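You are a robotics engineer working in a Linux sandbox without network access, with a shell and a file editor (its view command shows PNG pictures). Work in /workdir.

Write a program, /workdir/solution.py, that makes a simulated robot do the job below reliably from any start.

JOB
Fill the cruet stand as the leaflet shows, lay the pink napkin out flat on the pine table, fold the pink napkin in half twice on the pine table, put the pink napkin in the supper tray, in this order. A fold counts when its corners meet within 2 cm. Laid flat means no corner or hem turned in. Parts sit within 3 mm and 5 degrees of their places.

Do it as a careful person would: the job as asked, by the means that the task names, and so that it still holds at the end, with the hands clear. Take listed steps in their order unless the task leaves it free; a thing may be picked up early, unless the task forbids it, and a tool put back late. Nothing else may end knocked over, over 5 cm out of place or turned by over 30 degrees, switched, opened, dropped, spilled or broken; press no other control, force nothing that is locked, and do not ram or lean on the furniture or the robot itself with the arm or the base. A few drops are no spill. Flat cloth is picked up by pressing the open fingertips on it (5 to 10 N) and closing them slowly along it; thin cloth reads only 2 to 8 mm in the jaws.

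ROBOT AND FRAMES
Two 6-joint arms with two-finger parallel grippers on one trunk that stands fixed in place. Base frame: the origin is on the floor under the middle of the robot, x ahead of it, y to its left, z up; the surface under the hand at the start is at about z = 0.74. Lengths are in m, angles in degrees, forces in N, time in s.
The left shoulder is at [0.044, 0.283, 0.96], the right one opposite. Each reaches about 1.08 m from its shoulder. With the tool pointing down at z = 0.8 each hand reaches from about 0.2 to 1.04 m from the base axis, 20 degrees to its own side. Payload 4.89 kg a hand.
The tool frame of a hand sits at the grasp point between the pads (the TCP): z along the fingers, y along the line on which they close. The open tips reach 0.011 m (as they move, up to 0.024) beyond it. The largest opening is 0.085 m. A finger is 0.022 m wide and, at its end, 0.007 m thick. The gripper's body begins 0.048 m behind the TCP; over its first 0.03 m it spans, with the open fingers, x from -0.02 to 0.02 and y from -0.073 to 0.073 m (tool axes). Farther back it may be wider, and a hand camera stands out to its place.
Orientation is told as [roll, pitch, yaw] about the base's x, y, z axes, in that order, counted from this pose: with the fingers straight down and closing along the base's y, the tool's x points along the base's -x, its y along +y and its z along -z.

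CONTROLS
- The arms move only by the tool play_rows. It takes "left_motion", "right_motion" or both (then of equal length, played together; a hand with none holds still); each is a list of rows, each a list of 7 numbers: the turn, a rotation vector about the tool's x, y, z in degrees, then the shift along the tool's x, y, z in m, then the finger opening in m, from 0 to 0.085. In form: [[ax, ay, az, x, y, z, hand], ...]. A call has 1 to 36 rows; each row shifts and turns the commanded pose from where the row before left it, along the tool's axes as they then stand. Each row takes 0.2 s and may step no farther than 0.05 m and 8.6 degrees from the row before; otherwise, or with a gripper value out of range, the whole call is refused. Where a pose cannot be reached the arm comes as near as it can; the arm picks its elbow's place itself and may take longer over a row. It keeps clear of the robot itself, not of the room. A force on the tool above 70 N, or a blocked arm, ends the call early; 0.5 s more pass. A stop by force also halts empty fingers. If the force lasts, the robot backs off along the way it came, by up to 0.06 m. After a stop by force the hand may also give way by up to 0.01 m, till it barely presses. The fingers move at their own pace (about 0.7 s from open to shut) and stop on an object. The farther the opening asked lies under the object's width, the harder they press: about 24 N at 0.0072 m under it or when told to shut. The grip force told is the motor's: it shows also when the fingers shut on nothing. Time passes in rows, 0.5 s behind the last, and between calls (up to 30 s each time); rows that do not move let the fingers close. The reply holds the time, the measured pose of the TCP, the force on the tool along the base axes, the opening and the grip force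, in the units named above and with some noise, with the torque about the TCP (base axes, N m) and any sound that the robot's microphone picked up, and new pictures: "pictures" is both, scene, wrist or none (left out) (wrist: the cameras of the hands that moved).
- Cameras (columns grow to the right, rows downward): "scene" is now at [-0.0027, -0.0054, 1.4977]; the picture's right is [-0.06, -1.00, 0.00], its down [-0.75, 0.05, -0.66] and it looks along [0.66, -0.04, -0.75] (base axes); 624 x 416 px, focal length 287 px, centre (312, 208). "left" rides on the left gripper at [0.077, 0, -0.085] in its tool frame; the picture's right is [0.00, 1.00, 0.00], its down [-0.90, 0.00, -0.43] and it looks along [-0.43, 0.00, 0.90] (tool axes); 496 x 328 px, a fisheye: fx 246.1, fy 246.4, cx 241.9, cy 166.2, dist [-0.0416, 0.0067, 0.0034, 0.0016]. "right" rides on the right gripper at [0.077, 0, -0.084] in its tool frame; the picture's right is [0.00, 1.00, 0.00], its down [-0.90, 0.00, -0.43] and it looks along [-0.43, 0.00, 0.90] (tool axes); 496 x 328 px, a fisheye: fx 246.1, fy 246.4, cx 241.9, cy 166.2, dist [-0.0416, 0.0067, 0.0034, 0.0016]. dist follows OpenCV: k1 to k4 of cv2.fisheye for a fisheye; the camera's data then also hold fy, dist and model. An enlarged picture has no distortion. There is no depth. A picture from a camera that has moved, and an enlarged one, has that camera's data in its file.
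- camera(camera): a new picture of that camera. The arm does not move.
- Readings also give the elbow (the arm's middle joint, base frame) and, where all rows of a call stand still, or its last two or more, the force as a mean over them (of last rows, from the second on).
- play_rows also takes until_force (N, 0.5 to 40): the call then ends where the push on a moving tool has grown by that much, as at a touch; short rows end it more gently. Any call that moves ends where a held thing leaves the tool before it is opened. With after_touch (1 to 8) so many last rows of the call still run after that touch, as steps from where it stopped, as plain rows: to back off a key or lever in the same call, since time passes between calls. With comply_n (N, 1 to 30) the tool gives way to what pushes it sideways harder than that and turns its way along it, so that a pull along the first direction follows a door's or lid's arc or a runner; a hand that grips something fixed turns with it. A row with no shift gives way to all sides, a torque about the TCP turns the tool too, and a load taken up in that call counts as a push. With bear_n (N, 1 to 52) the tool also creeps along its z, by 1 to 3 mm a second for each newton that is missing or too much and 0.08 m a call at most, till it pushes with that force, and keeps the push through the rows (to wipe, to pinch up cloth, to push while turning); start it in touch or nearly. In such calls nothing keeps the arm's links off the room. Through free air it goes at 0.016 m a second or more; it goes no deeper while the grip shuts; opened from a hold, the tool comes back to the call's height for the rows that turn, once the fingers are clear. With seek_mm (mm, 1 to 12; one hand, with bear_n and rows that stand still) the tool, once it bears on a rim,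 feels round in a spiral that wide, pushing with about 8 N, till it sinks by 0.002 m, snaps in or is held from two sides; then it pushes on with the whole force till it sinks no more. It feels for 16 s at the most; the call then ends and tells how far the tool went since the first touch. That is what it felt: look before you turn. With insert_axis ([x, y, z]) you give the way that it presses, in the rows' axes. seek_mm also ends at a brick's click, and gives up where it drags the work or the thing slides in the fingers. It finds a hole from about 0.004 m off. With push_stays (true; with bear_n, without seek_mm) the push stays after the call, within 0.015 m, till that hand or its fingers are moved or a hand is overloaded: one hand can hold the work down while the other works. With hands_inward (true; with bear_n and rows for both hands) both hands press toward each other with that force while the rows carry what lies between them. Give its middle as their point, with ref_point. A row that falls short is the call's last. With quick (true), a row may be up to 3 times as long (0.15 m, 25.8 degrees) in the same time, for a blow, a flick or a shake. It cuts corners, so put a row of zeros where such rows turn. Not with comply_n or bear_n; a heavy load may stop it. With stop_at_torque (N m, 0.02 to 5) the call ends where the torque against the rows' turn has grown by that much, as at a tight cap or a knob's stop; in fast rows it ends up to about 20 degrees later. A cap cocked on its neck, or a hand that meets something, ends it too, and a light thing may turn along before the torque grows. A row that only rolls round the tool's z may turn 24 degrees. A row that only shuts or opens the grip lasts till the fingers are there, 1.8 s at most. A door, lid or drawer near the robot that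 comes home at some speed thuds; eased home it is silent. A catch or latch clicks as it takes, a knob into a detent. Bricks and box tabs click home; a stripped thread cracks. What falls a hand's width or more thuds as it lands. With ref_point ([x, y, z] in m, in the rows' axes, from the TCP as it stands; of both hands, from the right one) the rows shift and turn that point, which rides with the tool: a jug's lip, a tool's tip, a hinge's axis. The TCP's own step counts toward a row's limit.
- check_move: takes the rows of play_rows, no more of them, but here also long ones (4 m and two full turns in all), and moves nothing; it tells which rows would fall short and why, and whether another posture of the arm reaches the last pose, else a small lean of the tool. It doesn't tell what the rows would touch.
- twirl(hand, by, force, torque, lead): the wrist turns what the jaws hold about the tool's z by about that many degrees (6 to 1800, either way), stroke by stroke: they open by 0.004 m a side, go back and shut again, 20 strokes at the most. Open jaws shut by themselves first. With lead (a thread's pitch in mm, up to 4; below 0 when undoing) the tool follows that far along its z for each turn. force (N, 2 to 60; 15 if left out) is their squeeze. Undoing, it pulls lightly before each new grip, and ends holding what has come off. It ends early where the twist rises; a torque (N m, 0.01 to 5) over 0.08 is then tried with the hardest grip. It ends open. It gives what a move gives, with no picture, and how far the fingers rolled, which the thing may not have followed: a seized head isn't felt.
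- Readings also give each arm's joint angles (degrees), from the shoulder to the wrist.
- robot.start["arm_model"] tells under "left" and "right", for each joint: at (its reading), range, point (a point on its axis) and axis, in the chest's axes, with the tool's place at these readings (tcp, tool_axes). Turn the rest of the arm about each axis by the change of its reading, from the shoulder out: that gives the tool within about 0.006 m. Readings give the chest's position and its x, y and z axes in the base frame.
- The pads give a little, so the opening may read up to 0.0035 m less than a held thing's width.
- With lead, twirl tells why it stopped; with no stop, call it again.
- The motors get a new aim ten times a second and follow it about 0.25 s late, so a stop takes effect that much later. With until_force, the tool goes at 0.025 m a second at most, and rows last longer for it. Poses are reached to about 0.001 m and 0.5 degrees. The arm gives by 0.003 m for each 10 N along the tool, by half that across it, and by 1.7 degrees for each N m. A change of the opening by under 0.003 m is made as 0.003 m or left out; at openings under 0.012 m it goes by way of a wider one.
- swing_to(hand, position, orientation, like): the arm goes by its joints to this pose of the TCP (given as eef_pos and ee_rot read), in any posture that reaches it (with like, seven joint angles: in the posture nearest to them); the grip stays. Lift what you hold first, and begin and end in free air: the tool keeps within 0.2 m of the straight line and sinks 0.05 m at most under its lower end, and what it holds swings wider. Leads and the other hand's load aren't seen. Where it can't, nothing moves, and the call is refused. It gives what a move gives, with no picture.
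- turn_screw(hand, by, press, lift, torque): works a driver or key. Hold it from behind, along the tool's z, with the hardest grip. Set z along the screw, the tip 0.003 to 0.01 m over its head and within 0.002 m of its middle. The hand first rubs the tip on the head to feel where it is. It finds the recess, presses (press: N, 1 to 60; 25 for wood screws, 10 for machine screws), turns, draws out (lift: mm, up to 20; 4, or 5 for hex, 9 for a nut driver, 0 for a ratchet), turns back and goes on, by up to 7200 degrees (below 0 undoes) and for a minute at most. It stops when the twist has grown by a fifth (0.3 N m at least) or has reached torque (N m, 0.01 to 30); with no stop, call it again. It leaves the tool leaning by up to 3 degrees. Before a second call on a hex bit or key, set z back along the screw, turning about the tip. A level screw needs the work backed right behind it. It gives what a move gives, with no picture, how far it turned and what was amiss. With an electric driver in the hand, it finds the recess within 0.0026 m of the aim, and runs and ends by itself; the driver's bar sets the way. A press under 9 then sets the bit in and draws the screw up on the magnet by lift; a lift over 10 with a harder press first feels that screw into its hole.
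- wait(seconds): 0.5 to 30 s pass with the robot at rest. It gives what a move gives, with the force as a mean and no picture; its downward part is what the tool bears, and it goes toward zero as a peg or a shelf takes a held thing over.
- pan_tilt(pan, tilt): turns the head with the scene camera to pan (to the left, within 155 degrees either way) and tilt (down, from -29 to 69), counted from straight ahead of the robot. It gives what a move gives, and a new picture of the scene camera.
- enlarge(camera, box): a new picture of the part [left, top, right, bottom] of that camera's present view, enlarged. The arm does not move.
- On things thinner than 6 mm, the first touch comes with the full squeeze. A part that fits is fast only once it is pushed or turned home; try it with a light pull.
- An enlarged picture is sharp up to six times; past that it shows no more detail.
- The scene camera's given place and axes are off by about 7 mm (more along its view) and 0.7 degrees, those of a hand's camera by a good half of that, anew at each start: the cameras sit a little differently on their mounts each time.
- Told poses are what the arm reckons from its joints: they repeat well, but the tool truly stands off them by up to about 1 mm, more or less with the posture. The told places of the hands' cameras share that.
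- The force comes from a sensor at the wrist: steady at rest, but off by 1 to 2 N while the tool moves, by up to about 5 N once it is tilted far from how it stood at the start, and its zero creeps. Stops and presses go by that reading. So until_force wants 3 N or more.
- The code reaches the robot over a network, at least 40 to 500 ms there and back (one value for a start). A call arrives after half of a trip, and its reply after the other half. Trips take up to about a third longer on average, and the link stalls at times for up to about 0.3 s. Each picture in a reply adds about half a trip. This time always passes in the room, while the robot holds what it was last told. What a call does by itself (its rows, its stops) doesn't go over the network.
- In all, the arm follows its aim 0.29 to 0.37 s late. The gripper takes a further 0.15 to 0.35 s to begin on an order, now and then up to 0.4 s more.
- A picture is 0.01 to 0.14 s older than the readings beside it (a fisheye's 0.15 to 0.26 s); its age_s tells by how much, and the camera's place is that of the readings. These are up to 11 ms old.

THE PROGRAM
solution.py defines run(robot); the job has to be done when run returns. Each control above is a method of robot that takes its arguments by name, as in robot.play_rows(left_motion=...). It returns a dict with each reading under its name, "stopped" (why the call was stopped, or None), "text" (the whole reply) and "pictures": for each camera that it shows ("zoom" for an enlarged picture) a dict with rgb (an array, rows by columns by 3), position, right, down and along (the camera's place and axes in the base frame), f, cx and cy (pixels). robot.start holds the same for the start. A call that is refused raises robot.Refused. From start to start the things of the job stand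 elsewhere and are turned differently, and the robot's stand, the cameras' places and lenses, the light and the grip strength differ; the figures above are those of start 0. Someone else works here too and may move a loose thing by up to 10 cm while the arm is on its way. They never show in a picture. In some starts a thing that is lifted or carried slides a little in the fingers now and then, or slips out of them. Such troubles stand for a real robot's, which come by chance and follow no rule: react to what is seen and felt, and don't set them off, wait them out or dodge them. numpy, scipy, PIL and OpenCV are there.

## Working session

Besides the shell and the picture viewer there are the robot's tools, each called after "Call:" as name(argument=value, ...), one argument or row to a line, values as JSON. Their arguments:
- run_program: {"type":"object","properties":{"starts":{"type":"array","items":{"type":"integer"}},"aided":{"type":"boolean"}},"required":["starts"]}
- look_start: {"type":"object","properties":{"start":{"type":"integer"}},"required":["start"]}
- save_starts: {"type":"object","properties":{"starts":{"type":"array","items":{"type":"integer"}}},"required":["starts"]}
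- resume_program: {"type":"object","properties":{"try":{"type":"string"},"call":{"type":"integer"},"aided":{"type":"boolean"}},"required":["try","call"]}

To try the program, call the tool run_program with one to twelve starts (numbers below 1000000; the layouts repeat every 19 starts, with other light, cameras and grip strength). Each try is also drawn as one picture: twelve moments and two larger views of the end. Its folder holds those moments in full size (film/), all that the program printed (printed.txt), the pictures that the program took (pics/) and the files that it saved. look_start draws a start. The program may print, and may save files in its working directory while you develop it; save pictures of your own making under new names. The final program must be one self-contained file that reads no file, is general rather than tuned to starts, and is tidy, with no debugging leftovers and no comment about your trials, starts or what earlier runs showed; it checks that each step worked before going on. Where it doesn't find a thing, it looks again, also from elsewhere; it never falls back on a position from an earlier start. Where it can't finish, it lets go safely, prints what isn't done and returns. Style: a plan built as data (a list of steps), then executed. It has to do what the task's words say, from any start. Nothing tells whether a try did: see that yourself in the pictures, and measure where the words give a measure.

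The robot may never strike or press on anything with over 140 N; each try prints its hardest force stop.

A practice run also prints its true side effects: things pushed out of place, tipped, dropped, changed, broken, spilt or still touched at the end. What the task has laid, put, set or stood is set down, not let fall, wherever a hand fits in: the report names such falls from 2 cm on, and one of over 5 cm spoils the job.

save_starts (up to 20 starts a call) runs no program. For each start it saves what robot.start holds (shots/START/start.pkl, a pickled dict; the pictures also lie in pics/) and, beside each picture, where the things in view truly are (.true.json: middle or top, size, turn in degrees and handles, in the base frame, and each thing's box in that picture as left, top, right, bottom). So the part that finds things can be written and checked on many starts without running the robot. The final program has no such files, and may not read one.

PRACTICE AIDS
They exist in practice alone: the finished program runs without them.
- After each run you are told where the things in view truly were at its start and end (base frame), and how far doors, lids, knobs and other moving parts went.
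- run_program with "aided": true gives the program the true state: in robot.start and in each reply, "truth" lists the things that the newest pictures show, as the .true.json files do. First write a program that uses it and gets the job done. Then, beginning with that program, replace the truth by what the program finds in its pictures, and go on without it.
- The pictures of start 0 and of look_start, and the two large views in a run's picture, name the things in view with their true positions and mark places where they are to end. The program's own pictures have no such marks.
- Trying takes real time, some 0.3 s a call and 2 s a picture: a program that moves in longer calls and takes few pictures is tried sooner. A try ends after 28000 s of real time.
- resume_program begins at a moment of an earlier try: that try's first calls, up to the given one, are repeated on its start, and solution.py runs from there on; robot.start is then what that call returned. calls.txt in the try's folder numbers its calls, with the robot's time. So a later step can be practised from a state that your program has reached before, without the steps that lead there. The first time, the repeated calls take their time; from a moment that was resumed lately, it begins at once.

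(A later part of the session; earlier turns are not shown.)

View /workdir/tmp/m.png

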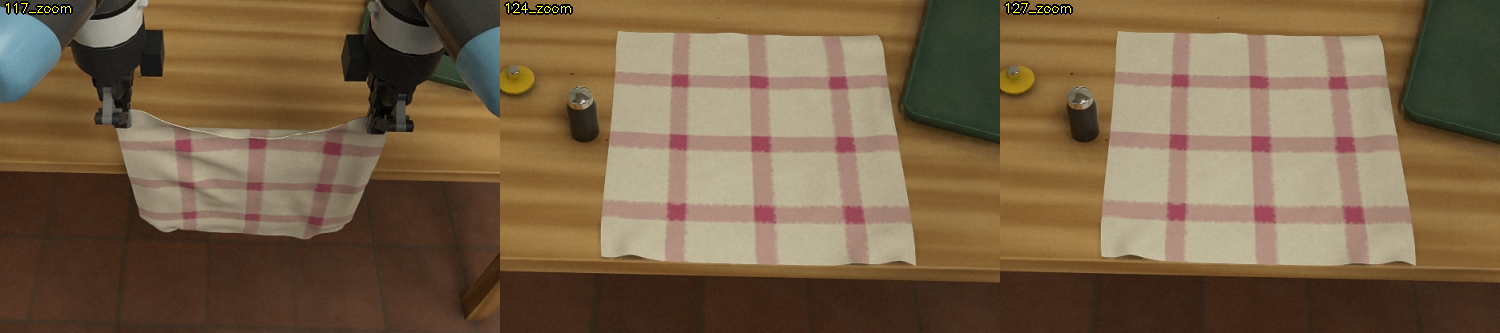

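```bash
cd /workdir && ls dev && wc -l dev/p*.py && cat dev/p1_views.py dev/p3_robot.py
```

```text
dbg.py
dv.py
e1.py
e2.py
e3.py
e4.py
e5.py
e6.py
lay.py
mk.sh
mont.py
p1_views.py
p2_calib.py
p3_robot.py
p4_find.py
p5_scene.py
p6_cruet.py
p7_cloth.py
p8_napkin.py
p9_plan.py
room.py
x1.py
x10.py
x2.py
x3.py
x4.py
x5.py
x6.py
x7.py
x8.py
x9.py
xl2.py
xlib.py
xr.py
  153 dev/p1_views.py
   86 dev/p2_calib.py
  169 dev/p3_robot.py
  381 dev/p4_find.py
  206 dev/p5_scene.py
  168 dev/p6_cruet.py
  126 dev/p7_cloth.py
  358 dev/p8_napkin.py
   24 dev/p9_plan.py
 1671 total
"""Fill the cruet stand, then spread the napkin, fold it twice and put it in the tray.

The job is the list PLAN at the end of this file. Lengths are in m, angles in degrees and
forces in N, all in the robot's base frame unless a name says otherwise.
"""
import itertools
from collections import namedtuple

import cv2
import numpy as np
from scipy import ndimage
from scipy.optimize import least_squares, minimize
from scipy.spatial.transform import Rotation

TABLE_Z = 0.74
HANDS = ("left", "right")
SIDE = {"left": 1, "right": -1}


# ---------------------------------------------------------------- geometry

def unit(vector):
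    vector = np.asarray(vector, float)
    return vector / max(np.linalg.norm(vector), 1e-12)


def distance(a, b):
    return float(np.linalg.norm(np.subtract(a, b)))


def heading(vector):
    return float(np.degrees(np.arctan2(vector[1], vector[0])))


def direction(angle):
    return np.array([np.cos(np.radians(angle)), np.sin(np.radians(angle))])


def left_of(vector):
    return np.array([-vector[1], vector[0]])


def wrap(angle, period=360.0):
    return (angle + period / 2) % period - period / 2


def at_height(xy, height):
    """The point (or points) at this height over the table."""
    xy = np.asarray(xy, float)[..., :2]
    return np.concatenate([xy, np.broadcast_to(TABLE_Z + np.asarray(height), xy.shape[:-1])[..., None]], -1)


def turn_about(axis, angle):
    return Rotation.from_rotvec(unit(axis) * angle, degrees=True).as_matrix()


def tool_axes(yaw=0.0, pitch=0.0, roll=0.0):
    """The tool's axes as columns; all zero is fingers down, closing along y."""
    return Rotation.from_euler("xyz", [roll, pitch, yaw], degrees=True).as_matrix() @ np.diag([-1.0, 1.0, -1.0])


def disc(radius):
    size = 2 * max(int(round(radius)), 0) + 1
    return cv2.getStructuringElement(cv2.MORPH_ELLIPSE, (size, size))


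def morph(mask, operation, radius):
    return cv2.morphologyEx(mask.astype(np.uint8), operation, disc(radius)) > 0


def sample(image, pixels, outside=0):
    """The image's values at pixels (column, row) of any shape."""
    pixels = np.asarray(pixels, np.float32)
    flat = pixels.reshape(-1, 2)
    padded = np.concatenate([flat, np.zeros((-len(flat) % 1024, 2), np.float32)]).reshape(-1, 1024, 2)
    values = cv2.remap(image, padded, None, cv2.INTER_LINEAR, borderValue=(outside,) * 4)
    return values.reshape(-1, *image.shape[2:])[:len(flat)].reshape(*pixels.shape[:-1], *image.shape[2:])


class Grid:
    """A map of a part of the table: rows go along x, columns along y."""

    def __init__(self, low, high, cell):
        self.low, self.cell = np.asarray(low, float), cell
        self.shape = tuple(np.ceil((np.asarray(high) - self.low) / cell).astype(int))
        self.xy = self.low + np.moveaxis(np.indices(self.shape), 0, -1) * cell

    @classmethod
    def around(cls, centre, reach, cell):
        return cls(np.subtract(centre[:2], reach), np.add(centre[:2], reach), cell)

    def pixels(self, xy):
        return ((np.asarray(xy)[..., :2] - self.low) / self.cell)[..., ::-1]

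    def places(self, pixels):
        return self.low + np.asarray(pixels, float)[..., ::-1] * self.cell

    def polygon(self, corners):
        mask = np.zeros(self.shape, np.uint8)
        cv2.fillPoly(mask, [np.round(self.pixels(corners) * 16).astype(np.int32)], 1, shift=4)
        return mask > 0


class View:
    """A picture with its camera; error is the mount's (rotation vector, shift) in the camera's axes."""

    def __init__(self, picture, error=np.zeros(6)):
        self.picture = picture
        self.rgb = np.asarray(picture["rgb"], np.float32)
        told = Rotation.from_matrix(np.column_stack([picture[k] for k in ("right", "down", "along")])).as_matrix()
        self.axes = told @ Rotation.from_rotvec(error[:3]).as_matrix()
        self.position = np.asarray(picture["position"], float) + told @ error[3:]
        self.focal = np.array([picture["f"], picture.get("fy") or picture["f"]], float)
        self.centre = np.array([picture["cx"], picture["cy"]], float) - 0.5
        self.fisheye = picture["dist"] if picture.get("model") == "fisheye" else None
        self.size = np.array(self.rgb.shape[1::-1])

    def _bend(self, angle):
        return angle * (1 + sum(k * angle ** (2 * i + 2) for i, k in enumerate(self.fisheye)))

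    def project(self, points):
        local = (np.asarray(points, float) - self.position) @ self.axes
        if self.fisheye is None:
            return self.centre + self.focal * local[..., :2] / np.maximum(local[..., 2:], 1e-4)
        aside = np.maximum(np.linalg.norm(local[..., :2], axis=-1, keepdims=True), 1e-9)
        angle = np.arctan2(aside, local[..., 2:])
        return self.centre + self.focal * local[..., :2] / aside * self._bend(angle)

    def rays(self, pixels):
        flat = (np.asarray(pixels, float) - self.centre) / self.focal
        if self.fisheye is not None:
            bent = np.maximum(np.linalg.norm(flat, axis=-1, keepdims=True), 1e-9)
            angles = np.linspace(0, 1.5, 600)
            flat = flat / bent * np.tan(np.interp(bent, self._bend(angles), angles))
        return np.concatenate([flat, np.ones_like(flat[..., :1])], -1) @ self.axes.T

    def on_level(self, pixels, height=0.0):
        """Where the pixels' rays meet the level at this height over the table."""
        rays = self.rays(pixels)
        reach = (TABLE_Z + height - self.position[2]) / np.minimum(rays[..., 2:], -1e-3)
        return (self.position + rays * reach)[..., :2]

    def shows(self, points, margin=2):
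        pixels = self.project(points)
        inside = np.all((pixels >= margin) & (pixels <= self.size - 1 - margin), -1)
        if self.fisheye is not None:
            inside &= np.linalg.norm((pixels - self.centre) / self.focal, axis=-1) < 0.95
        return inside

    def from_above(self, grid, height=0.0, image=None):
        """The picture laid onto the grid, and which cells it covers."""
        points = at_height(grid.xy, height)
        return sample(self.rgb if image is None else image, self.project(points)), self.shows(points)


# ---------------------------------------------------------------- the robot

class Trouble(Exception):
    """A step did not go as meant; the caller looks again and tries anew."""


Pose = namedtuple("Pose", "position axes opening", defaults=(None, None, None))

ROW_TIME, ROWS_PER_CALL, ROW_SHIFT, ROW_TURN = 0.2, 36, 0.048, 8.3
WIDE_OPEN = 0.085
CAMERA_IN_TOOL = np.array([0.077, 0.0, -0.085])
ARM_LENGTH, WRIST_LENGTH, WRIST_AHEAD, WRIST_ASIDE = 0.817, 0.242, 0.1, 0.133


def fingertip(opening):
    """How far the fingertips reach beyond the TCP."""
    return float(np.interp(opening, [0.0, 0.02, 0.04, 0.06, 0.085], [0.0245, 0.024, 0.022, 0.0185, 0.011]))


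def reach_to_spare(hand, position, axes=None):
    """How much farther out the arm could bring this pose; below zero it is out of reach."""
    fingers = np.array([0.0, 0.0, -1.0]) if axes is None else axes[:, 2]
    wrist = np.asarray(position) - (WRIST_LENGTH - 0.1) * fingers - [0.06, 0.42 * SIDE[hand], 0.96]
    out = np.sqrt(max(wrist[:2] @ wrist[:2] - WRIST_ASIDE ** 2, 0.0))
    lean = np.arcsin(np.clip(fingers[:2] @ unit(wrist[:2]), -1, 1))
    out -= WRIST_AHEAD * np.cos(lean) + 0.1 * np.sin(lean)
    up = wrist[2] + 0.1 * np.cos(lean) - WRIST_AHEAD * np.sin(lean)
    return ARM_LENGTH - float(np.hypot(out, up))


class Rig:
    """The arms and cameras, with poses in the base frame and pictures that know their mount errors."""

    def __init__(self, robot):
        self.robot = robot
        self.reading = robot.start
        self.errors = {camera: np.zeros(6) for camera in HANDS + ("scene",)}
        self.aim = {hand: self.pose(hand) for hand in HANDS}
        self.lens = dict(robot.start["pictures"])

    def pose(self, hand):
        roll, pitch, yaw = self.reading[f"{hand}_ee_rot"]
        return Pose(np.array(self.reading[f"{hand}_eef_pos"], float), tool_axes(yaw, pitch, roll),
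                    min(self.width(hand), WIDE_OPEN))

    def width(self, hand):
        return float(self.reading[f"{hand}_gripper_width"])

    def squeeze(self, hand):
        return float(self.reading[f"{hand}_grip_force"])

    def force(self, hand):
        return np.array(self.reading.get(f"{hand}_mean force") or self.reading[f"{hand}_contact_force"], float)

    def arm_solids(self, hand):
        """The arm's links as convex sets of points."""
        model = self.robot.start["arm_model"][hand]
        turn, shift, joints = np.eye(3), np.array(self.reading["chest position"], float), []
        for point, axis, at, now in zip(model["point"], model["axis"], model["at"], self.reading[f"{hand}_joint angles"]):
            joints.append(shift + turn @ point)
            swing = turn_about(axis, now - at)
            shift, turn = joints[-1] - turn @ swing @ point, turn @ swing
        pose = self.pose(hand)
        chain = [joints[3], joints[4], joints[5], pose.position - WRIST_LENGTH * pose.axes[:, 2], pose.position - 0.15 * pose.axes[:, 2]]
        ball = np.array([unit(way) for way in itertools.product((-1, 0, 1), repeat=3) if any(way)]) * 0.07
        return [np.vstack([a + ball, b + ball]) for a, b in zip(chain, chain[1:])]

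    def move(self, paths, speed=0.24, rest=0, **options):
        """Lead each hand through its list of poses (a field left None stays), all hands in step.

        rest adds so many still rows. Returns why the move was stopped, or None.
        """
        aims = {hand: self.aim[hand] for hand in paths}
        steps = []
        for targets in zip(*paths.values()):
            ends = {hand: Pose(*(old if new is None else new for old, new in zip(aims[hand], target)))
                    for hand, target in zip(paths, targets)}
            turns = {hand: Rotation.from_matrix(aims[hand].axes.T @ ends[hand].axes).as_rotvec() for hand in paths}
            count = int(np.ceil(max(
                max(distance(aims[hand].position, ends[hand].position) / min(speed * ROW_TIME, ROW_SHIFT),
                    np.degrees(np.linalg.norm(turns[hand])) / ROW_TURN, 1) for hand in paths) - 1e-6))
            for part in np.arange(1, count + 1) / count:
                steps.append({hand: Pose(aims[hand].position + part * (ends[hand].position - aims[hand].position),
                                         aims[hand].axes @ Rotation.from_rotvec(part * turns[hand]).as_matrix(),
                                         ends[hand].opening) for hand in paths})
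            aims = ends
        steps += [aims] * rest
        for first in range(0, len(steps), ROWS_PER_CALL):
            stopped = self._play(steps[first:first + ROWS_PER_CALL], options)
            if stopped:
                return stopped
        return None

    def _play(self, steps, options):
        motions = {}
        for hand in steps[0]:
            rows = motions[f"{hand}_motion"] = []
            for step in steps:
                before, after = self.aim[hand], step[hand]
                turn = Rotation.from_matrix(before.axes.T @ after.axes).as_rotvec(degrees=True)
                shift = before.axes.T @ (after.position - before.position)
                rows.append([round(float(value), 6) for value in (*turn, *shift, after.opening)])
                self.aim[hand] = after
        self.reading = self.robot.play_rows(**motions, **options)
        stopped = self.reading["stopped"]
        for hand in steps[0]:
            short = distance(self.pose(hand).position, self.aim[hand].position) > 0.012
            if short and not stopped and "bear_n" not in options:
                stopped = f"the {hand} hand fell short"
        for hand in steps[0]:
            if stopped or "bear_n" in options:
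                self.aim[hand] = self.pose(hand)._replace(opening=self.aim[hand].opening)
        return stopped

    def go(self, paths, **options):
        """A move that has to reach its end."""
        stopped = self.move(paths, **options)
        if stopped:
            raise Trouble(stopped)

    def settle(self, hands, rest=1):
        """Take out what is left between the aimed and the measured poses of hands in free air."""
        goals = {hand: self.aim[hand] for hand in hands}
        for hand in hands:
            self.aim[hand] = self.pose(hand)._replace(opening=goals[hand].opening)
        self.go({hand: [goal] for hand, goal in goals.items()}, rest=rest)

    def grip(self, openings, **options):
        return self.move({hand: [Pose(opening=opening)] for hand, opening in openings.items()}, **options)

    def wait(self, seconds):
        self.reading = self.robot.wait(seconds=seconds)

    def turn_head(self, pan, tilt):
        self.reading = self.robot.pan_tilt(pan=pan, tilt=tilt)
        self.lens["scene"] = self.reading["pictures"]["scene"]

    def picture(self, camera):
        self.lens[camera] = self.robot.camera(camera=camera)["pictures"][camera]
        return View(self.lens[camera], self.errors[camera])

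    def camera_now(self, camera):
        """The camera as it stands now, for aiming; its picture is an old one."""
        lens = dict(self.lens[camera])
        if camera in HANDS:
            start = self.robot.start
            roll, pitch, yaw = start[f"{camera}_ee_rot"]
            pose, lens = self.pose(camera), dict(start["pictures"][camera])
            turn = pose.axes @ tool_axes(yaw, pitch, roll).T
            lens["position"] = pose.position + turn @ np.subtract(lens["position"], start[f"{camera}_eef_pos"])
            lens.update({key: turn @ np.asarray(lens[key]) for key in ("right", "down", "along")})
        return View(lens, self.errors[camera])

    def close_up(self, camera, points):
        """An enlarged picture that holds these points."""
        view = self.camera_now(camera)
        pixels = view.project(np.reshape(points, (-1, 3)))
        low = np.clip(np.floor(pixels.min(0)) - 2, 0, view.size - 24)
        high = np.clip(np.ceil(pixels.max(0)) + 2, low + 24, view.size)
        reply = self.robot.enlarge(camera=camera, box=[int(value) for value in (*low, *high)])
        return View(reply["pictures"]["zoom"], self.errors[camera])


def box_around(centre, reach, height=0.0):
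    """The corners of an upright box on the table."""
    corners = np.asarray(centre)[:2] + np.array([[1, 1], [1, -1], [-1, -1], [-1, 1]]) * reach
    return np.vstack([at_height(corners, 0.0), at_height(corners, height)])
```

```bash
cd /workdir && cat dev/p7_cloth.py dev/p8_napkin.py
```

```text
# ---------------------------------------------------------------- seeing the napkin

NAPKIN = 0.3
STRIPES, STRIPE_HALF = (0.062, 0.15, 0.238), 0.009
CLOTH_CELL = 0.001

# inward: the unit vector that halves the corner; merit: near 1 for a true corner that lies open.
Corner = namedtuple("Corner", "tip inward merit")


def meeting_point(first, second):
    """Where the straight lines through two sets of points cross."""
    normals = [np.linalg.svd(points - points.mean(0))[2][1] for points in (first, second)]
    if abs(np.linalg.det(normals)) < 0.3:
        return (first[0] + second[0]) / 2
    return np.linalg.solve(normals, [normal @ points.mean(0) for normal, points in zip(normals, (first, second))])


class Cloth:
    """The napkin from above: its patch on a fine map, its outline in steps of 1 mm, and its corners."""

    def __init__(self, grid, mask, pink):
        self.grid, self.mask, self.pink = grid, mask, pink
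        self.area = float(mask.sum()) * grid.cell ** 2
        self.centre = grid.xy[mask].mean(0)
        contour = max(cv2.findContours(mask.astype(np.uint8), cv2.RETR_EXTERNAL, cv2.CHAIN_APPROX_NONE)[0], key=len)
        points = ndimage.gaussian_filter1d(grid.places(contour[:, 0]), 1.5, axis=0, mode="wrap")
        if cv2.contourArea(points.astype(np.float32), oriented=True) < 0:
            points = points[::-1]
        points = np.vstack([points, points[:1]])
        length = np.append(0, np.cumsum(np.linalg.norm(np.diff(points, axis=0), axis=1)))
        self.outline = np.column_stack([np.interp(np.arange(0, length[-1], 0.001), length, column) for column in points.T])
        self.corners = self._find_corners()

    def _stretch(self, start, first, last):
        """The outline from so many to so many mm beyond a point of it; counter-clockwise if they are positive."""
        return self.outline[(start + np.arange(first, last, np.sign(last - first))) % len(self.outline)]

    def _angles(self, span):
        ahead, behind = (np.roll(self.outline, shift, 0) - self.outline for shift in (-span, span))
        return np.degrees(np.arctan2(behind[:, 1], behind[:, 0]) - np.arctan2(ahead[:, 1], ahead[:, 0])) % 360

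    def _stripe_match(self, index, way):
        """How well the outline on one side of a point shows a hem's first stripe."""
        hem = self._stretch(index, 0, 110 * way)
        along = way * (self._stretch(index, 3 * way, 113 * way) - self._stretch(index, -3 * way, 107 * way))
        inside = hem + 0.005 * along[:, ::-1] * [-1, 1] / np.linalg.norm(along, axis=1, keepdims=True)
        pink = sample(self.pink, self.grid.pixels(inside))
        return float(max(pink[start:start + 12].mean() for start in range(46, 68)) - 2 * pink[6:40].mean() - 0.5 * pink[90:].mean())

    def _find_corners(self):
        near, far = self._angles(12), self._angles(40)
        blunt = (2 * near + far) / 3
        corners = []
        for index in np.flatnonzero((blunt == ndimage.minimum_filter1d(blunt, 41, mode="wrap")) & (blunt < 135)):
            sides = [self._stretch(index, 4 * way, 22 * way) for way in (1, -1)]
            tip = meeting_point(*sides)
            tip = tip if distance(tip, self.outline[index]) < 0.004 else self.outline[index]
            inward = unit(sum(unit(side[-1] - tip) for side in sides))
            square = np.exp(-((near[index] - 93) / 35) ** 2 - ((far[index] - 86) / 35) ** 2)
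            stripes = np.mean([max(self._stripe_match(index, way), 0.0) for way in (1, -1)])
            corners.append(Corner(tip, inward, float(0.4 * square + 0.3 * stripes + 0.3 * square * stripes)))
        return sorted(corners, key=lambda corner: -corner.merit)

    def quad(self):
        """The corners of the patch taken as a four-sided one: near left, near right, far right, far left."""
        centre, size, angle = cv2.minAreaRect(self.outline.astype(np.float32))
        turns = round(angle / 90)
        half = np.array(size[::-1] if turns % 2 else size) / 2
        box = np.roll(Frame(np.array(centre), angle - 90 * turns).corners(half), -1, 0)
        return [self.corner_near(place) for place in box]

    def corner_near(self, place):
        nearest = self.outline[np.linalg.norm(self.outline - place, axis=1).argmin()]
        return min(self.corners + [Corner(nearest, unit(self.centre - nearest), 0.0)],
                   key=lambda corner: distance(corner.tip, place) + 0.02 * (corner.merit == 0))

    def measures(self):
        """The quad's sides, from the near one on, and the farthest that the outline strays from them."""
        tips = np.array([corner.tip for corner in self.quad()])
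        polygon = tips.astype(np.float32)
        stray = max(abs(cv2.pointPolygonTest(polygon, tuple(point), True)) for point in self.outline[::3])
        return np.linalg.norm(np.roll(tips, -1, 0) - tips, axis=1), stray

    def lies_flat(self):
        sides, stray = self.measures()
        note("  flat?", sides, stray, [round(corner.merit, 2) for corner in self.quad()], self.area / sides.mean() ** 2)
        return (sides.min() > NAPKIN - 0.009 and sides.max() < NAPKIN + 0.02 and stray < 0.009
                and min(corner.merit for corner in self.quad()) > 0.6)


def look_at_napkin(scene, around, reach=0.24):
    """The napkin as the scene camera sees it past the arms, or None."""
    rig = scene.rig
    view = rig.close_up("scene", box_around(around, reach))
    sight = Sight([view])
    grid = Grid.around(around, reach + 0.04, CLOTH_CELL)
    solids = [solid for hand in HANDS for solid in rig.arm_solids(hand) + hand_solids(rig.pose(hand), 0.004)]
    solids += scene.contents(scene.stand) if scene.stand else []
    hidden, _ = view.from_above(grid, 0.002, covered_by(view, solids))
    allowed = scene.is_open_table(grid.xy) | scene.is_open_table(grid.xy + [0.02, 0.0])
    mask = cloth_mask(sight, grid, 0.002, allowed & (hidden < 0.5))
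    cloth = None if mask is None else Cloth(grid, mask, sight.map(grid, ["pink"], 0.002))
    show_cloth(view, cloth)
    return cloth


def sight_corner(scene, hand, corner, reach):
    """The napkin's corner within reach of this one, as the hand's camera sees it now; or None."""
    view, grid = scene.rig.picture(hand), Grid.around(corner.tip, reach + 0.05, CLOTH_CELL)
    tint = log_colours(cv2.GaussianBlur(view.rgb, (0, 0), 0.6)) - scene.wood[hand]
    pale = np.clip((tint[..., 2] - 0.1) / 0.16, 0, 1) * (tint[..., 1] > -0.36)
    share, seen = view.from_above(grid, 0.002, pale * (1 - covered_by(view, finger_solids(scene.rig.pose(hand)))))
    labels, count = ndimage.label(morph((share > 0.5) & seen & scene.is_open_table(grid.xy), cv2.MORPH_OPEN, 1))
    inside = np.linalg.norm(grid.xy - corner.tip - 0.03 * corner.inward, axis=-1) < 0.03
    amounts = ndimage.sum(inside, labels, np.arange(1, count + 1)) * grid.cell ** 2
    if not count or amounts.max() < 0.0002:
        show_corner(view, grid, None, corner, None)
        return None
    patch = Cloth(grid, ndimage.binary_fill_holes(labels == 1 + amounts.argmax()), np.zeros(grid.shape, np.float32))
    fitting = [found for found in patch.corners if distance(found.tip, corner.tip) < reach and found.inward @ corner.inward > 0.7]
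    found = min(fitting, key=lambda found: found.tip @ corner.inward + 0.3 * distance(found.tip, corner.tip), default=None)
    show_corner(view, grid, patch, corner, found)
    return found


# ---------------------------------------------------------------- taking hold of the napkin

PRESS_FORCE, EMPTY_JAWS = 8, 0.0008
OVERHANG, BITE, SCOOP_LEAN = 0.021, 0.024, -30
HANG_HEIGHT = 0.325

# A hand that holds the napkin's rim: its axes when the corner points outwards as named, and how much cloth it has taken.
Held = namedtuple("Held", "axes outward bite")


def tips_at(xy, height, axes, opening=0.0):
    """The pose with the fingertips at this height over the table."""
    return Pose(at_height(xy, height) - axes[:, 2] * fingertip(opening), axes, opening)


def tips_of(rig, hand):
    aim = rig.aim[hand]
    return aim.position + aim.axes[:, 2] * fingertip(0.0)


def across_edge(hand):
    """The axes with which the fingers close along x and the hand's camera is on the outside."""
    return tool_axes(-90 * SIDE[hand])


def posed(frame, place, height, axes, lean=0.0, opening=0.0):
    """The fingertips at this place of the frame, with axes that turn with it; lean tips the hand along its first axis."""
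    return tips_at(frame.to_base(place), height, turn_about([0, 0, 1], frame.yaw) @ turn_about([0, 1, 0], lean) @ axes, opening)


def raised(pose, height):
    return pose._replace(position=pose.position + [0, 0, height])


def in_step(stations):
    return {hand: [station[hand] for station in stations] for hand in stations[0]}


def check_held(rig, hands):
    note("  held", [(hand, rig.width(hand)) for hand in hands])
    for hand in hands:
        if rig.width(hand) < EMPTY_JAWS:
            raise Trouble(f"the {hand} hand does not hold the napkin")


def let_go(scene, hands, opening):
    """Open the fingers and draw them back along their own line."""
    rig = scene.rig
    rig.grip({hand: opening for hand in hands})
    for _ in range(2):
        if not rig.move({hand: [Pose(rig.aim[hand].position - 0.06 * rig.aim[hand].axes[:, 2])] for hand in hands}, speed=0.08):
            break


def pinch_pose(scene, hand, xy, closing, opening, turn):
    """The pose just over a pinch, the way round that leaves the most room; turn is how the hand will turn afterwards."""
    posts = scene.posts(cloth=False)

    def merit(pose):
        yaws = np.array([0.0, turn]) + yaw_of(pose.axes)
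        camera_out = SIDE[hand] * pose.axes[1, 0]
        return (min(room_left(hand_points(pose), posts), 0.015) + 0.002 * camera_out
                - 0.001 * max(np.abs(yaws + 10).max() - 135, 0))

    return max((tips_at(xy, 0.007, tool_axes(yaw), opening) for yaw in wrap(heading(closing) + np.array([90, -90]))), key=merit)


def pinch(scene, hand, corner, outward):
    """Press the open fingertips on a corner and close them along it; outward is the way it is to point later on."""
    rig = scene.rig
    turn = wrap(heading(outward) - heading(-corner.inward))
    for opening, force in V.get("pinches", ((0.036, 9), (0.046, 12), (0.052, 16))):
        def over(corner):
            return pinch_pose(scene, hand, corner.tip + (0.006 + opening / 2) * corner.inward, corner.inward, opening, turn)

        scene.travel({hand: raised(over(corner), 0.09)})
        rig.wait(0.5)
        corner = sight_corner(scene, hand, corner, 0.03)
        if corner is None:
            raise Trouble("the napkin's corner is not where it was")
        pose = over(corner)
        rig.go({hand: [raised(pose, 0.06), pose]}, speed=0.12)
        rig.move({hand: [Pose()] * 6}, bear_n=force)
        start = rig.aim[hand].position
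        closing = [Pose(start + np.append(corner.inward, 0) * (opening - gap) / 4, None, gap) for gap in np.linspace(opening, 0.007, 6)]
        rig.move({hand: closing}, rest=1, bear_n=force)
        rig.grip({hand: 0.0})
        for _ in range(2):
            if not rig.move({hand: [Pose(at_height(rig.aim[hand].position, 0.05))]}, speed=0.06):
                break
        note("  pinch", hand, opening, rig.width(hand))
        if rig.width(hand) > EMPTY_JAWS + 0.0004:
            return Held(pose.axes, -corner.inward, 0.02)
        let_go(scene, [hand], 0.04)
    raise Trouble("the fingers got no hold of the napkin's corner")


def slide(scene, fingers, start, goal, marks):
    """Press fingertips on the napkin and move it as a whole from one frame to another.

    fingers gives each hand's place and axes in the frame; marks gives the corner that it first makes sure of.
    """
    rig = scene.rig
    turn = wrap(goal.yaw - start.yaw)

    def poses(part, height):
        frame = Frame(start.centre + part * (goal.centre - start.centre), start.yaw + part * turn)
        return {hand: posed(frame, place, height, axes, opening=opening) for hand, (place, axes, opening) in fingers.items()}

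    scene.travel(poses(0, 0.07))
    rig.wait(0.5)
    for hand, corner in marks.items():
        if sight_corner(scene, hand, corner, 0.018) is None:
            raise Trouble("the napkin is not where it was")
    rig.go(in_step([poses(0, 0.011)]), speed=0.12)
    rig.move({hand: [Pose()] * 6 for hand in fingers}, bear_n=PRESS_FORCE)
    sunk = {hand: rig.aim[hand].position[2] - pose.position[2] for hand, pose in poses(0, 0.0).items()}
    way = max(distance(poses(0, 0)[hand].position, poses(1, 0)[hand].position) for hand in fingers)
    count = int(np.clip(max(way / 0.012, abs(turn) / 5), 2, ROWS_PER_CALL - 2))
    rig.go(in_step([{hand: raised(pose, sunk[hand]) for hand, pose in poses(part, 0.0).items()}
                    for part in np.arange(1, count + 1) / count]), rest=1, bear_n=PRESS_FORCE)
    rig.go(in_step([poses(1, 0.06)]))


def scoop(scene, places):
    """Take what hangs over the table's edge by its two faces; places tells where along the bed's edge, for each hand."""
    rig = scene.rig

    def poses(depth, height, opening):
        """The outer fingertip so far in from the edge and so high."""
        inward = direction(-SCOOP_LEAN) * opening / 2
        return {hand: posed(scene.bed, [depth + inward[0], place], height + inward[1], across_edge(hand), SCOOP_LEAN, opening)
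                for hand, place in places.items()}

    scene.travel(poses(-0.032, 0.06, WIDE_OPEN))
    rig.go(in_step([poses(-0.032, -0.01, WIDE_OPEN), poses(-0.022, -0.032, WIDE_OPEN)]), speed=0.1)
    rig.go(in_step([poses(-0.006, -0.032, WIDE_OPEN), poses(-0.006, 0.002, WIDE_OPEN), poses(0.002, 0.006, WIDE_OPEN)]
                   + [poses(0.002, 0.006, opening) for opening in np.linspace(WIDE_OPEN, 0.008, 9)[1:]]), speed=0.05)
    rig.go(in_step([poses(0.002, 0.006, 0.0)]), rest=4)
    gauge(scene, "scooped")
    check_held(rig, places)


# ---------------------------------------------------------------- the bed: the napkin's place at the table's near edge

def steepest_lean(scene, poses_at, leans):
    """The first of these leans at which the hands are in reach and clear of the things on the table."""
    posts = scene.posts(cloth=False)
    for lean in leans:
        if all(reach_to_spare(hand, pose.position, pose.axes) > 0.012 and room_left(hand_points(pose._replace(opening=0.025)), posts) > 0.008
               for hand, pose in poses_at(lean).items()):
            return lean
    return leans[-1]


def choose_bed(scene):
    """The stretch of the table's near edge with the most room for the napkin and the hands, and how much that is."""
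    posts = scene.posts(cloth=False)
    sheet = Grid((0.0, -NAPKIN / 2), (NAPKIN + 0.02, NAPKIN / 2 + 0.01), NAPKIN / 20).xy.reshape(-1, 2)
    options = []
    for across in np.arange(-0.2, 0.201, 0.01):
        bed = Frame(scene.table.to_base([-TABLE_HALF[0], scene.table.to_local([0.5, across])[1]]), scene.table.yaw)
        hands = [posed(bed, [NAPKIN - 0.012, 0.135 * SIDE[hand]], 0.016, across_edge(hand), 20, 0.025) for hand in HANDS]
        room = room_left(np.vstack([at_height(bed.to_base(sheet), 0.0), *map(hand_points, hands)]), posts)
        options.append((min(room, 0.04) + 0.2 * room - 0.1 * abs(across), room, bed))
    _, room, bed = max(options, key=lambda option: option[0])
    return bed, room


def clear_view(scene):
    """Take the hands aside, just out of the scene camera's view of the bed."""
    rig = scene.rig
    rig.go({hand: [Pose(at_height(rig.aim[hand].position, max(rig.aim[hand].position[2] - TABLE_Z, 0.15)))] for hand in HANDS})
    scene.travel({hand: Pose(at_height(scene.bed.to_base([0.08, 0.38 * SIDE[hand]]), 0.22), tool_axes(-45 * SIDE[hand])) for hand in HANDS})


def find_napkin(scene):
    """Look for the napkin on its bed, else all over the table."""
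    clear_view(scene)
    around = scene.bed.to_base([NAPKIN / 2, 0.0])
    cloth = look_at_napkin(scene, around, 0.21)
    if cloth is None or np.abs(cloth.outline - around).max() > 0.2:
        scene.look_over()
        cloth = look_at_napkin(scene, scene.cloth.mean(0)) if len(scene.cloth) else None
    if cloth is None:
        raise Trouble("the napkin is not in sight")
    return cloth


# ---------------------------------------------------------------- laying the napkin out

def hem_frame(left, right):
    """The frame in the middle between two corners, with its first axis into the napkin if the hem faces the robot."""
    return Frame((left.tip + right.tip) / 2, heading(left.tip - right.tip) - 90)


def take_near_hem(scene, left, right):
    """Slide the hem between these corners over the table's edge and take it at both ends. Returns where it lay."""
    hem, half = hem_frame(left, right), distance(left.tip, right.tip) / 2
    fingers = {hand: ([0.035, (half - 0.032) * SIDE[hand]], across_edge(hand), 0.0) for hand in HANDS}
    slide(scene, fingers, hem, Frame(scene.bed.to_base([-OVERHANG, 0.0]), scene.bed.yaw), {"left": left, "right": right})
    gauge(scene, "slid")
    scoop(scene, {hand: (half - 0.018) * SIDE[hand] for hand in HANDS})
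    return hem


def pair_merit(cloth, left, right):
    """How likely two corners are to be neighbours that lie open, and to lie well for the hands."""
    span = distance(left.tip, right.tip)
    if not 0.08 < span < NAPKIN + 0.025 or left.tip[1] - right.tip[1] < 0.3 * span:
        return -1.0
    hem = hem_frame(left, right)
    depth = hem.to_local(cloth.outline)[:, 0]
    return left.merit + right.merit + span - 8 * min(depth.max(), -depth.min()) + 0.2 * (depth.mean() > 0)


def pinch_pair(scene, cloth, left, right):
    """Pinch two corners, drawing the first one away to make room for the other hand."""
    rig = scene.rig
    way = -np.sign(hem_frame(left, right).to_local(cloth.centre)[0])
    outwards = {hand: unit([way, SIDE[hand]]) for hand in HANDS}
    corners = {"left": left, "right": right}
    first, second = sorted(HANDS, key=lambda hand: -corners[hand].merit)
    held = {first: pinch(scene, first, corners[first], outwards[first])}
    apart = corners[first].tip - corners[second].tip
    goal = corners[second].tip + max(0.235, np.linalg.norm(apart) - 0.03) * unit(unit(apart) + [0, SIDE[first]])
    rig.go({first: [tips_at(goal, 0.035, turned(held[first], outwards[first]))]}, speed=0.1)
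    check_held(rig, [first])
    cloth = look_at_napkin(scene, cloth.centre, 0.22)
    if cloth:
        corners[second] = max(cloth.corners, default=corners[second],
                              key=lambda corner: corner.merit - 8 * distance(corner.tip, corners[second].tip))
    held[second] = pinch(scene, second, corners[second], outwards[second])
    return {hand: turned(held[hand], outwards[hand]) for hand in HANDS}


def turned(held, outward):
    return turn_about([0, 0, 1], wrap(heading(outward) - heading(held.outward))) @ held.axes


def hang_and_sweep(scene, axes, leans, opening):
    """Lift the napkin by two corners, draw the hem taut, and pull it onto the bed over the table's edge, which smooths it."""
    rig, bed = scene.rig, scene.bed
    tips = np.array([bed.to_local(tips_of(rig, hand)) for hand in HANDS])
    span, depth = min(distance(*tips), NAPKIN - 0.04), float(np.clip(tips[:, 0].mean(), 0.04, 0.2))

    def poses(depth, height, lean=0.0):
        return {hand: posed(bed, [depth, span / 2 * SIDE[hand]], height, axes[hand], lean) for hand in HANDS}

    rig.go(in_step([poses(depth, 0.16), poses(0.06, HANG_HEIGHT)]), speed=0.18)
    check_held(rig, HANDS)
    span = NAPKIN
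    rig.move(in_step([poses(0.06, HANG_HEIGHT)]), speed=0.01, until_force=3)
    span = distance(*(tips_of(rig, hand) for hand in HANDS)) - 0.005
    note("  taut", span)
    check_held(rig, HANDS)
    end = NAPKIN + 0.012 - BITE
    lean = steepest_lean(scene, lambda lean: poses(end, 0.016, lean), leans)
    rig.go(in_step([poses(0.06, HANG_HEIGHT), poses(-0.02, HANG_HEIGHT), poses(-0.02, 0.13)]), speed=0.18)
    snapshot(scene, bed.centre, 0.1)
    rig.go(in_step([poses(0.05, 0.085), poses(0.13, 0.05, lean / 2), poses(end - 0.03, 0.03, lean), poses(end, 0.016, lean)]), speed=0.12)
    check_held(rig, HANDS)
    note("  lean", lean)
    let_go(scene, HANDS, opening)


def spread_once(scene, cloth):
    """One round of lifting the napkin by its best two corners and laying it down."""
    corners = [corner for corner in cloth.corners if scene.bed.to_local(corner.tip + 0.03 * corner.inward)[0] > 0.005]
    pairs = sorted(itertools.permutations(corners, 2), key=lambda pair: -pair_merit(cloth, *pair))
    if not pairs:
        raise Trouble("the napkin shows no two corners")
    left, right = pairs[0]
    hem = hem_frame(left, right)
    note("  pair", left, right, pair_merit(cloth, left, right))
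    square = all(corner.merit > 0.5 and corner.inward @ direction(hem.yaw - 45 * SIDE[hand]) > 0.9 for hand, corner in zip(HANDS, (left, right)))
    if square and distance(left.tip, right.tip) > 0.22 and abs(wrap(hem.yaw - scene.bed.yaw)) < 40:
        take_near_hem(scene, left, right)
        hang_and_sweep(scene, {hand: across_edge(hand) for hand in HANDS}, (40, 30, 20, 10), 0.02)
    else:
        hang_and_sweep(scene, pinch_pair(scene, cloth, left, right), (20, 10, 0), 0.05)


def spread_napkin(scene):
    for _ in range(6):
        cloth = find_napkin(scene)
        if cloth.lies_flat():
            return
        spread_once(scene, cloth)
    raise Trouble("the napkin does not lie flat")


# ---------------------------------------------------------------- folding

PULL_BACK = 0.05


def moved(corner, start, goal):
    """The corner after a slide from one frame to another."""
    return Corner(goal.to_base(start.to_local(corner.tip)), direction(heading(corner.inward) + goal.yaw - start.yaw), corner.merit)


def fold_over(scene, far, insets):
    """Carry the held end over onto the far one. Each hand holds so far in from the corner that is to meet the one in far."""
    rig, bed = scene.rig, scene.bed
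    starts = {hand: np.array([-PULL_BACK, bed.to_local(tips_of(rig, hand))[1]]) for hand in far}
    far = {hand: corner._replace(tip=corner.tip - (PULL_BACK + 0.008) * direction(bed.yaw)) for hand, corner in far.items()}

    def ends():
        places = {hand: bed.to_local(corner.tip) - [BITE + V.get("short", 0), insets[hand] * SIDE[hand]] for hand, corner in far.items()}
        shift = np.mean([places[hand][1] - starts[hand][1] for hand in far])
        return {hand: np.array([places[hand][0], starts[hand][1] + shift]) for hand in far}

    def poses(part, height, lean):
        return {hand: posed(bed, starts[hand] + part * (end - starts[hand]), height, across_edge(hand), lean) for hand, end in ends().items()}

    lean = steepest_lean(scene, lambda lean: poses(1.0, 0.016, lean), V.get("leans", (45, 38, 30, 20)))
    rig.go(in_step([poses(0.0, 0.03, -10), poses(0.2, 0.075, 0), poses(0.5, 0.12, lean / 3), poses(0.74, 0.08, 0.8 * lean),
                    poses(0.88, 0.04, lean)]), speed=0.1, rest=2)
    check_held(rig, far)
    far = {hand: sight_corner(scene, hand, corner, 0.03) or corner for hand, corner in far.items()}
    rig.go(in_step([poses(1.0, 0.016, lean)]), speed=0.06, rest=1)
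    note("  lean", lean)
    gauge(scene, "landed")
    let_go(scene, far, 0.02)


def first_fold(scene):
    cloth = find_napkin(scene)
    near_left, near_right, far_right, far_left = cloth.quad()
    hem = take_near_hem(scene, near_left, near_right)
    goal = Frame(scene.bed.to_base([-OVERHANG, 0.0]), scene.bed.yaw)
    fold_over(scene, {"left": moved(far_left, hem, goal), "right": moved(far_right, hem, goal)}, {hand: 0.018 for hand in HANDS})


def second_fold(scene):
    """Turn the folded napkin till one end hangs over the edge, and carry that end onto the other."""
    bed = scene.bed
    cloth = find_napkin(scene)
    note("  strip", *cloth.measures())
    hand, other = HANDS if bed.centre[1] > 0 else HANDS[::-1]
    side = SIDE[hand]
    spine_near, spine_far, hem_far, hem_near = cloth.quad() if hand == "left" else np.array(cloth.quad(), object)[[1, 0, 3, 2]].tolist()
    spine_near, spine_far, hem_far, hem_near = (Corner(*corner) for corner in (spine_near, spine_far, hem_far, hem_near))
    tips = np.array([spine_near.tip, spine_far.tip, hem_far.tip, hem_near.tip])
    start = Frame(tips.mean(0), heading(tips[1] + tips[2] - tips[0] - tips[3]))
    half = -start.to_local(hem_near.tip)[0]
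    goal = Frame(bed.to_base([half - OVERHANG, 0.0]), bed.yaw)
    fingers = {hand: ([0.04 - half, 0.0], tool_axes(0), 0.0), other: ([half - 0.04, 0.0], tool_axes(90 * side), 0.0)}
    slide(scene, fingers, start, goal, {hand: spine_near, other: spine_far})
    gauge(scene, "turned")
    scene.rig.go({other: [Pose(at_height(scene.rig.aim[other].position, 0.16)), Pose(at_height(bed.to_base([0.1, -0.38 * side]), 0.22))]})
    inset = V.get("inset", 0.045)
    scoop(scene, {hand: start.to_local(hem_near.tip)[1] - side * inset})
    fold_over(scene, {hand: moved(hem_far, start, goal)}, {hand: inset})
    note("  quarter", *find_napkin(scene).measures())
```

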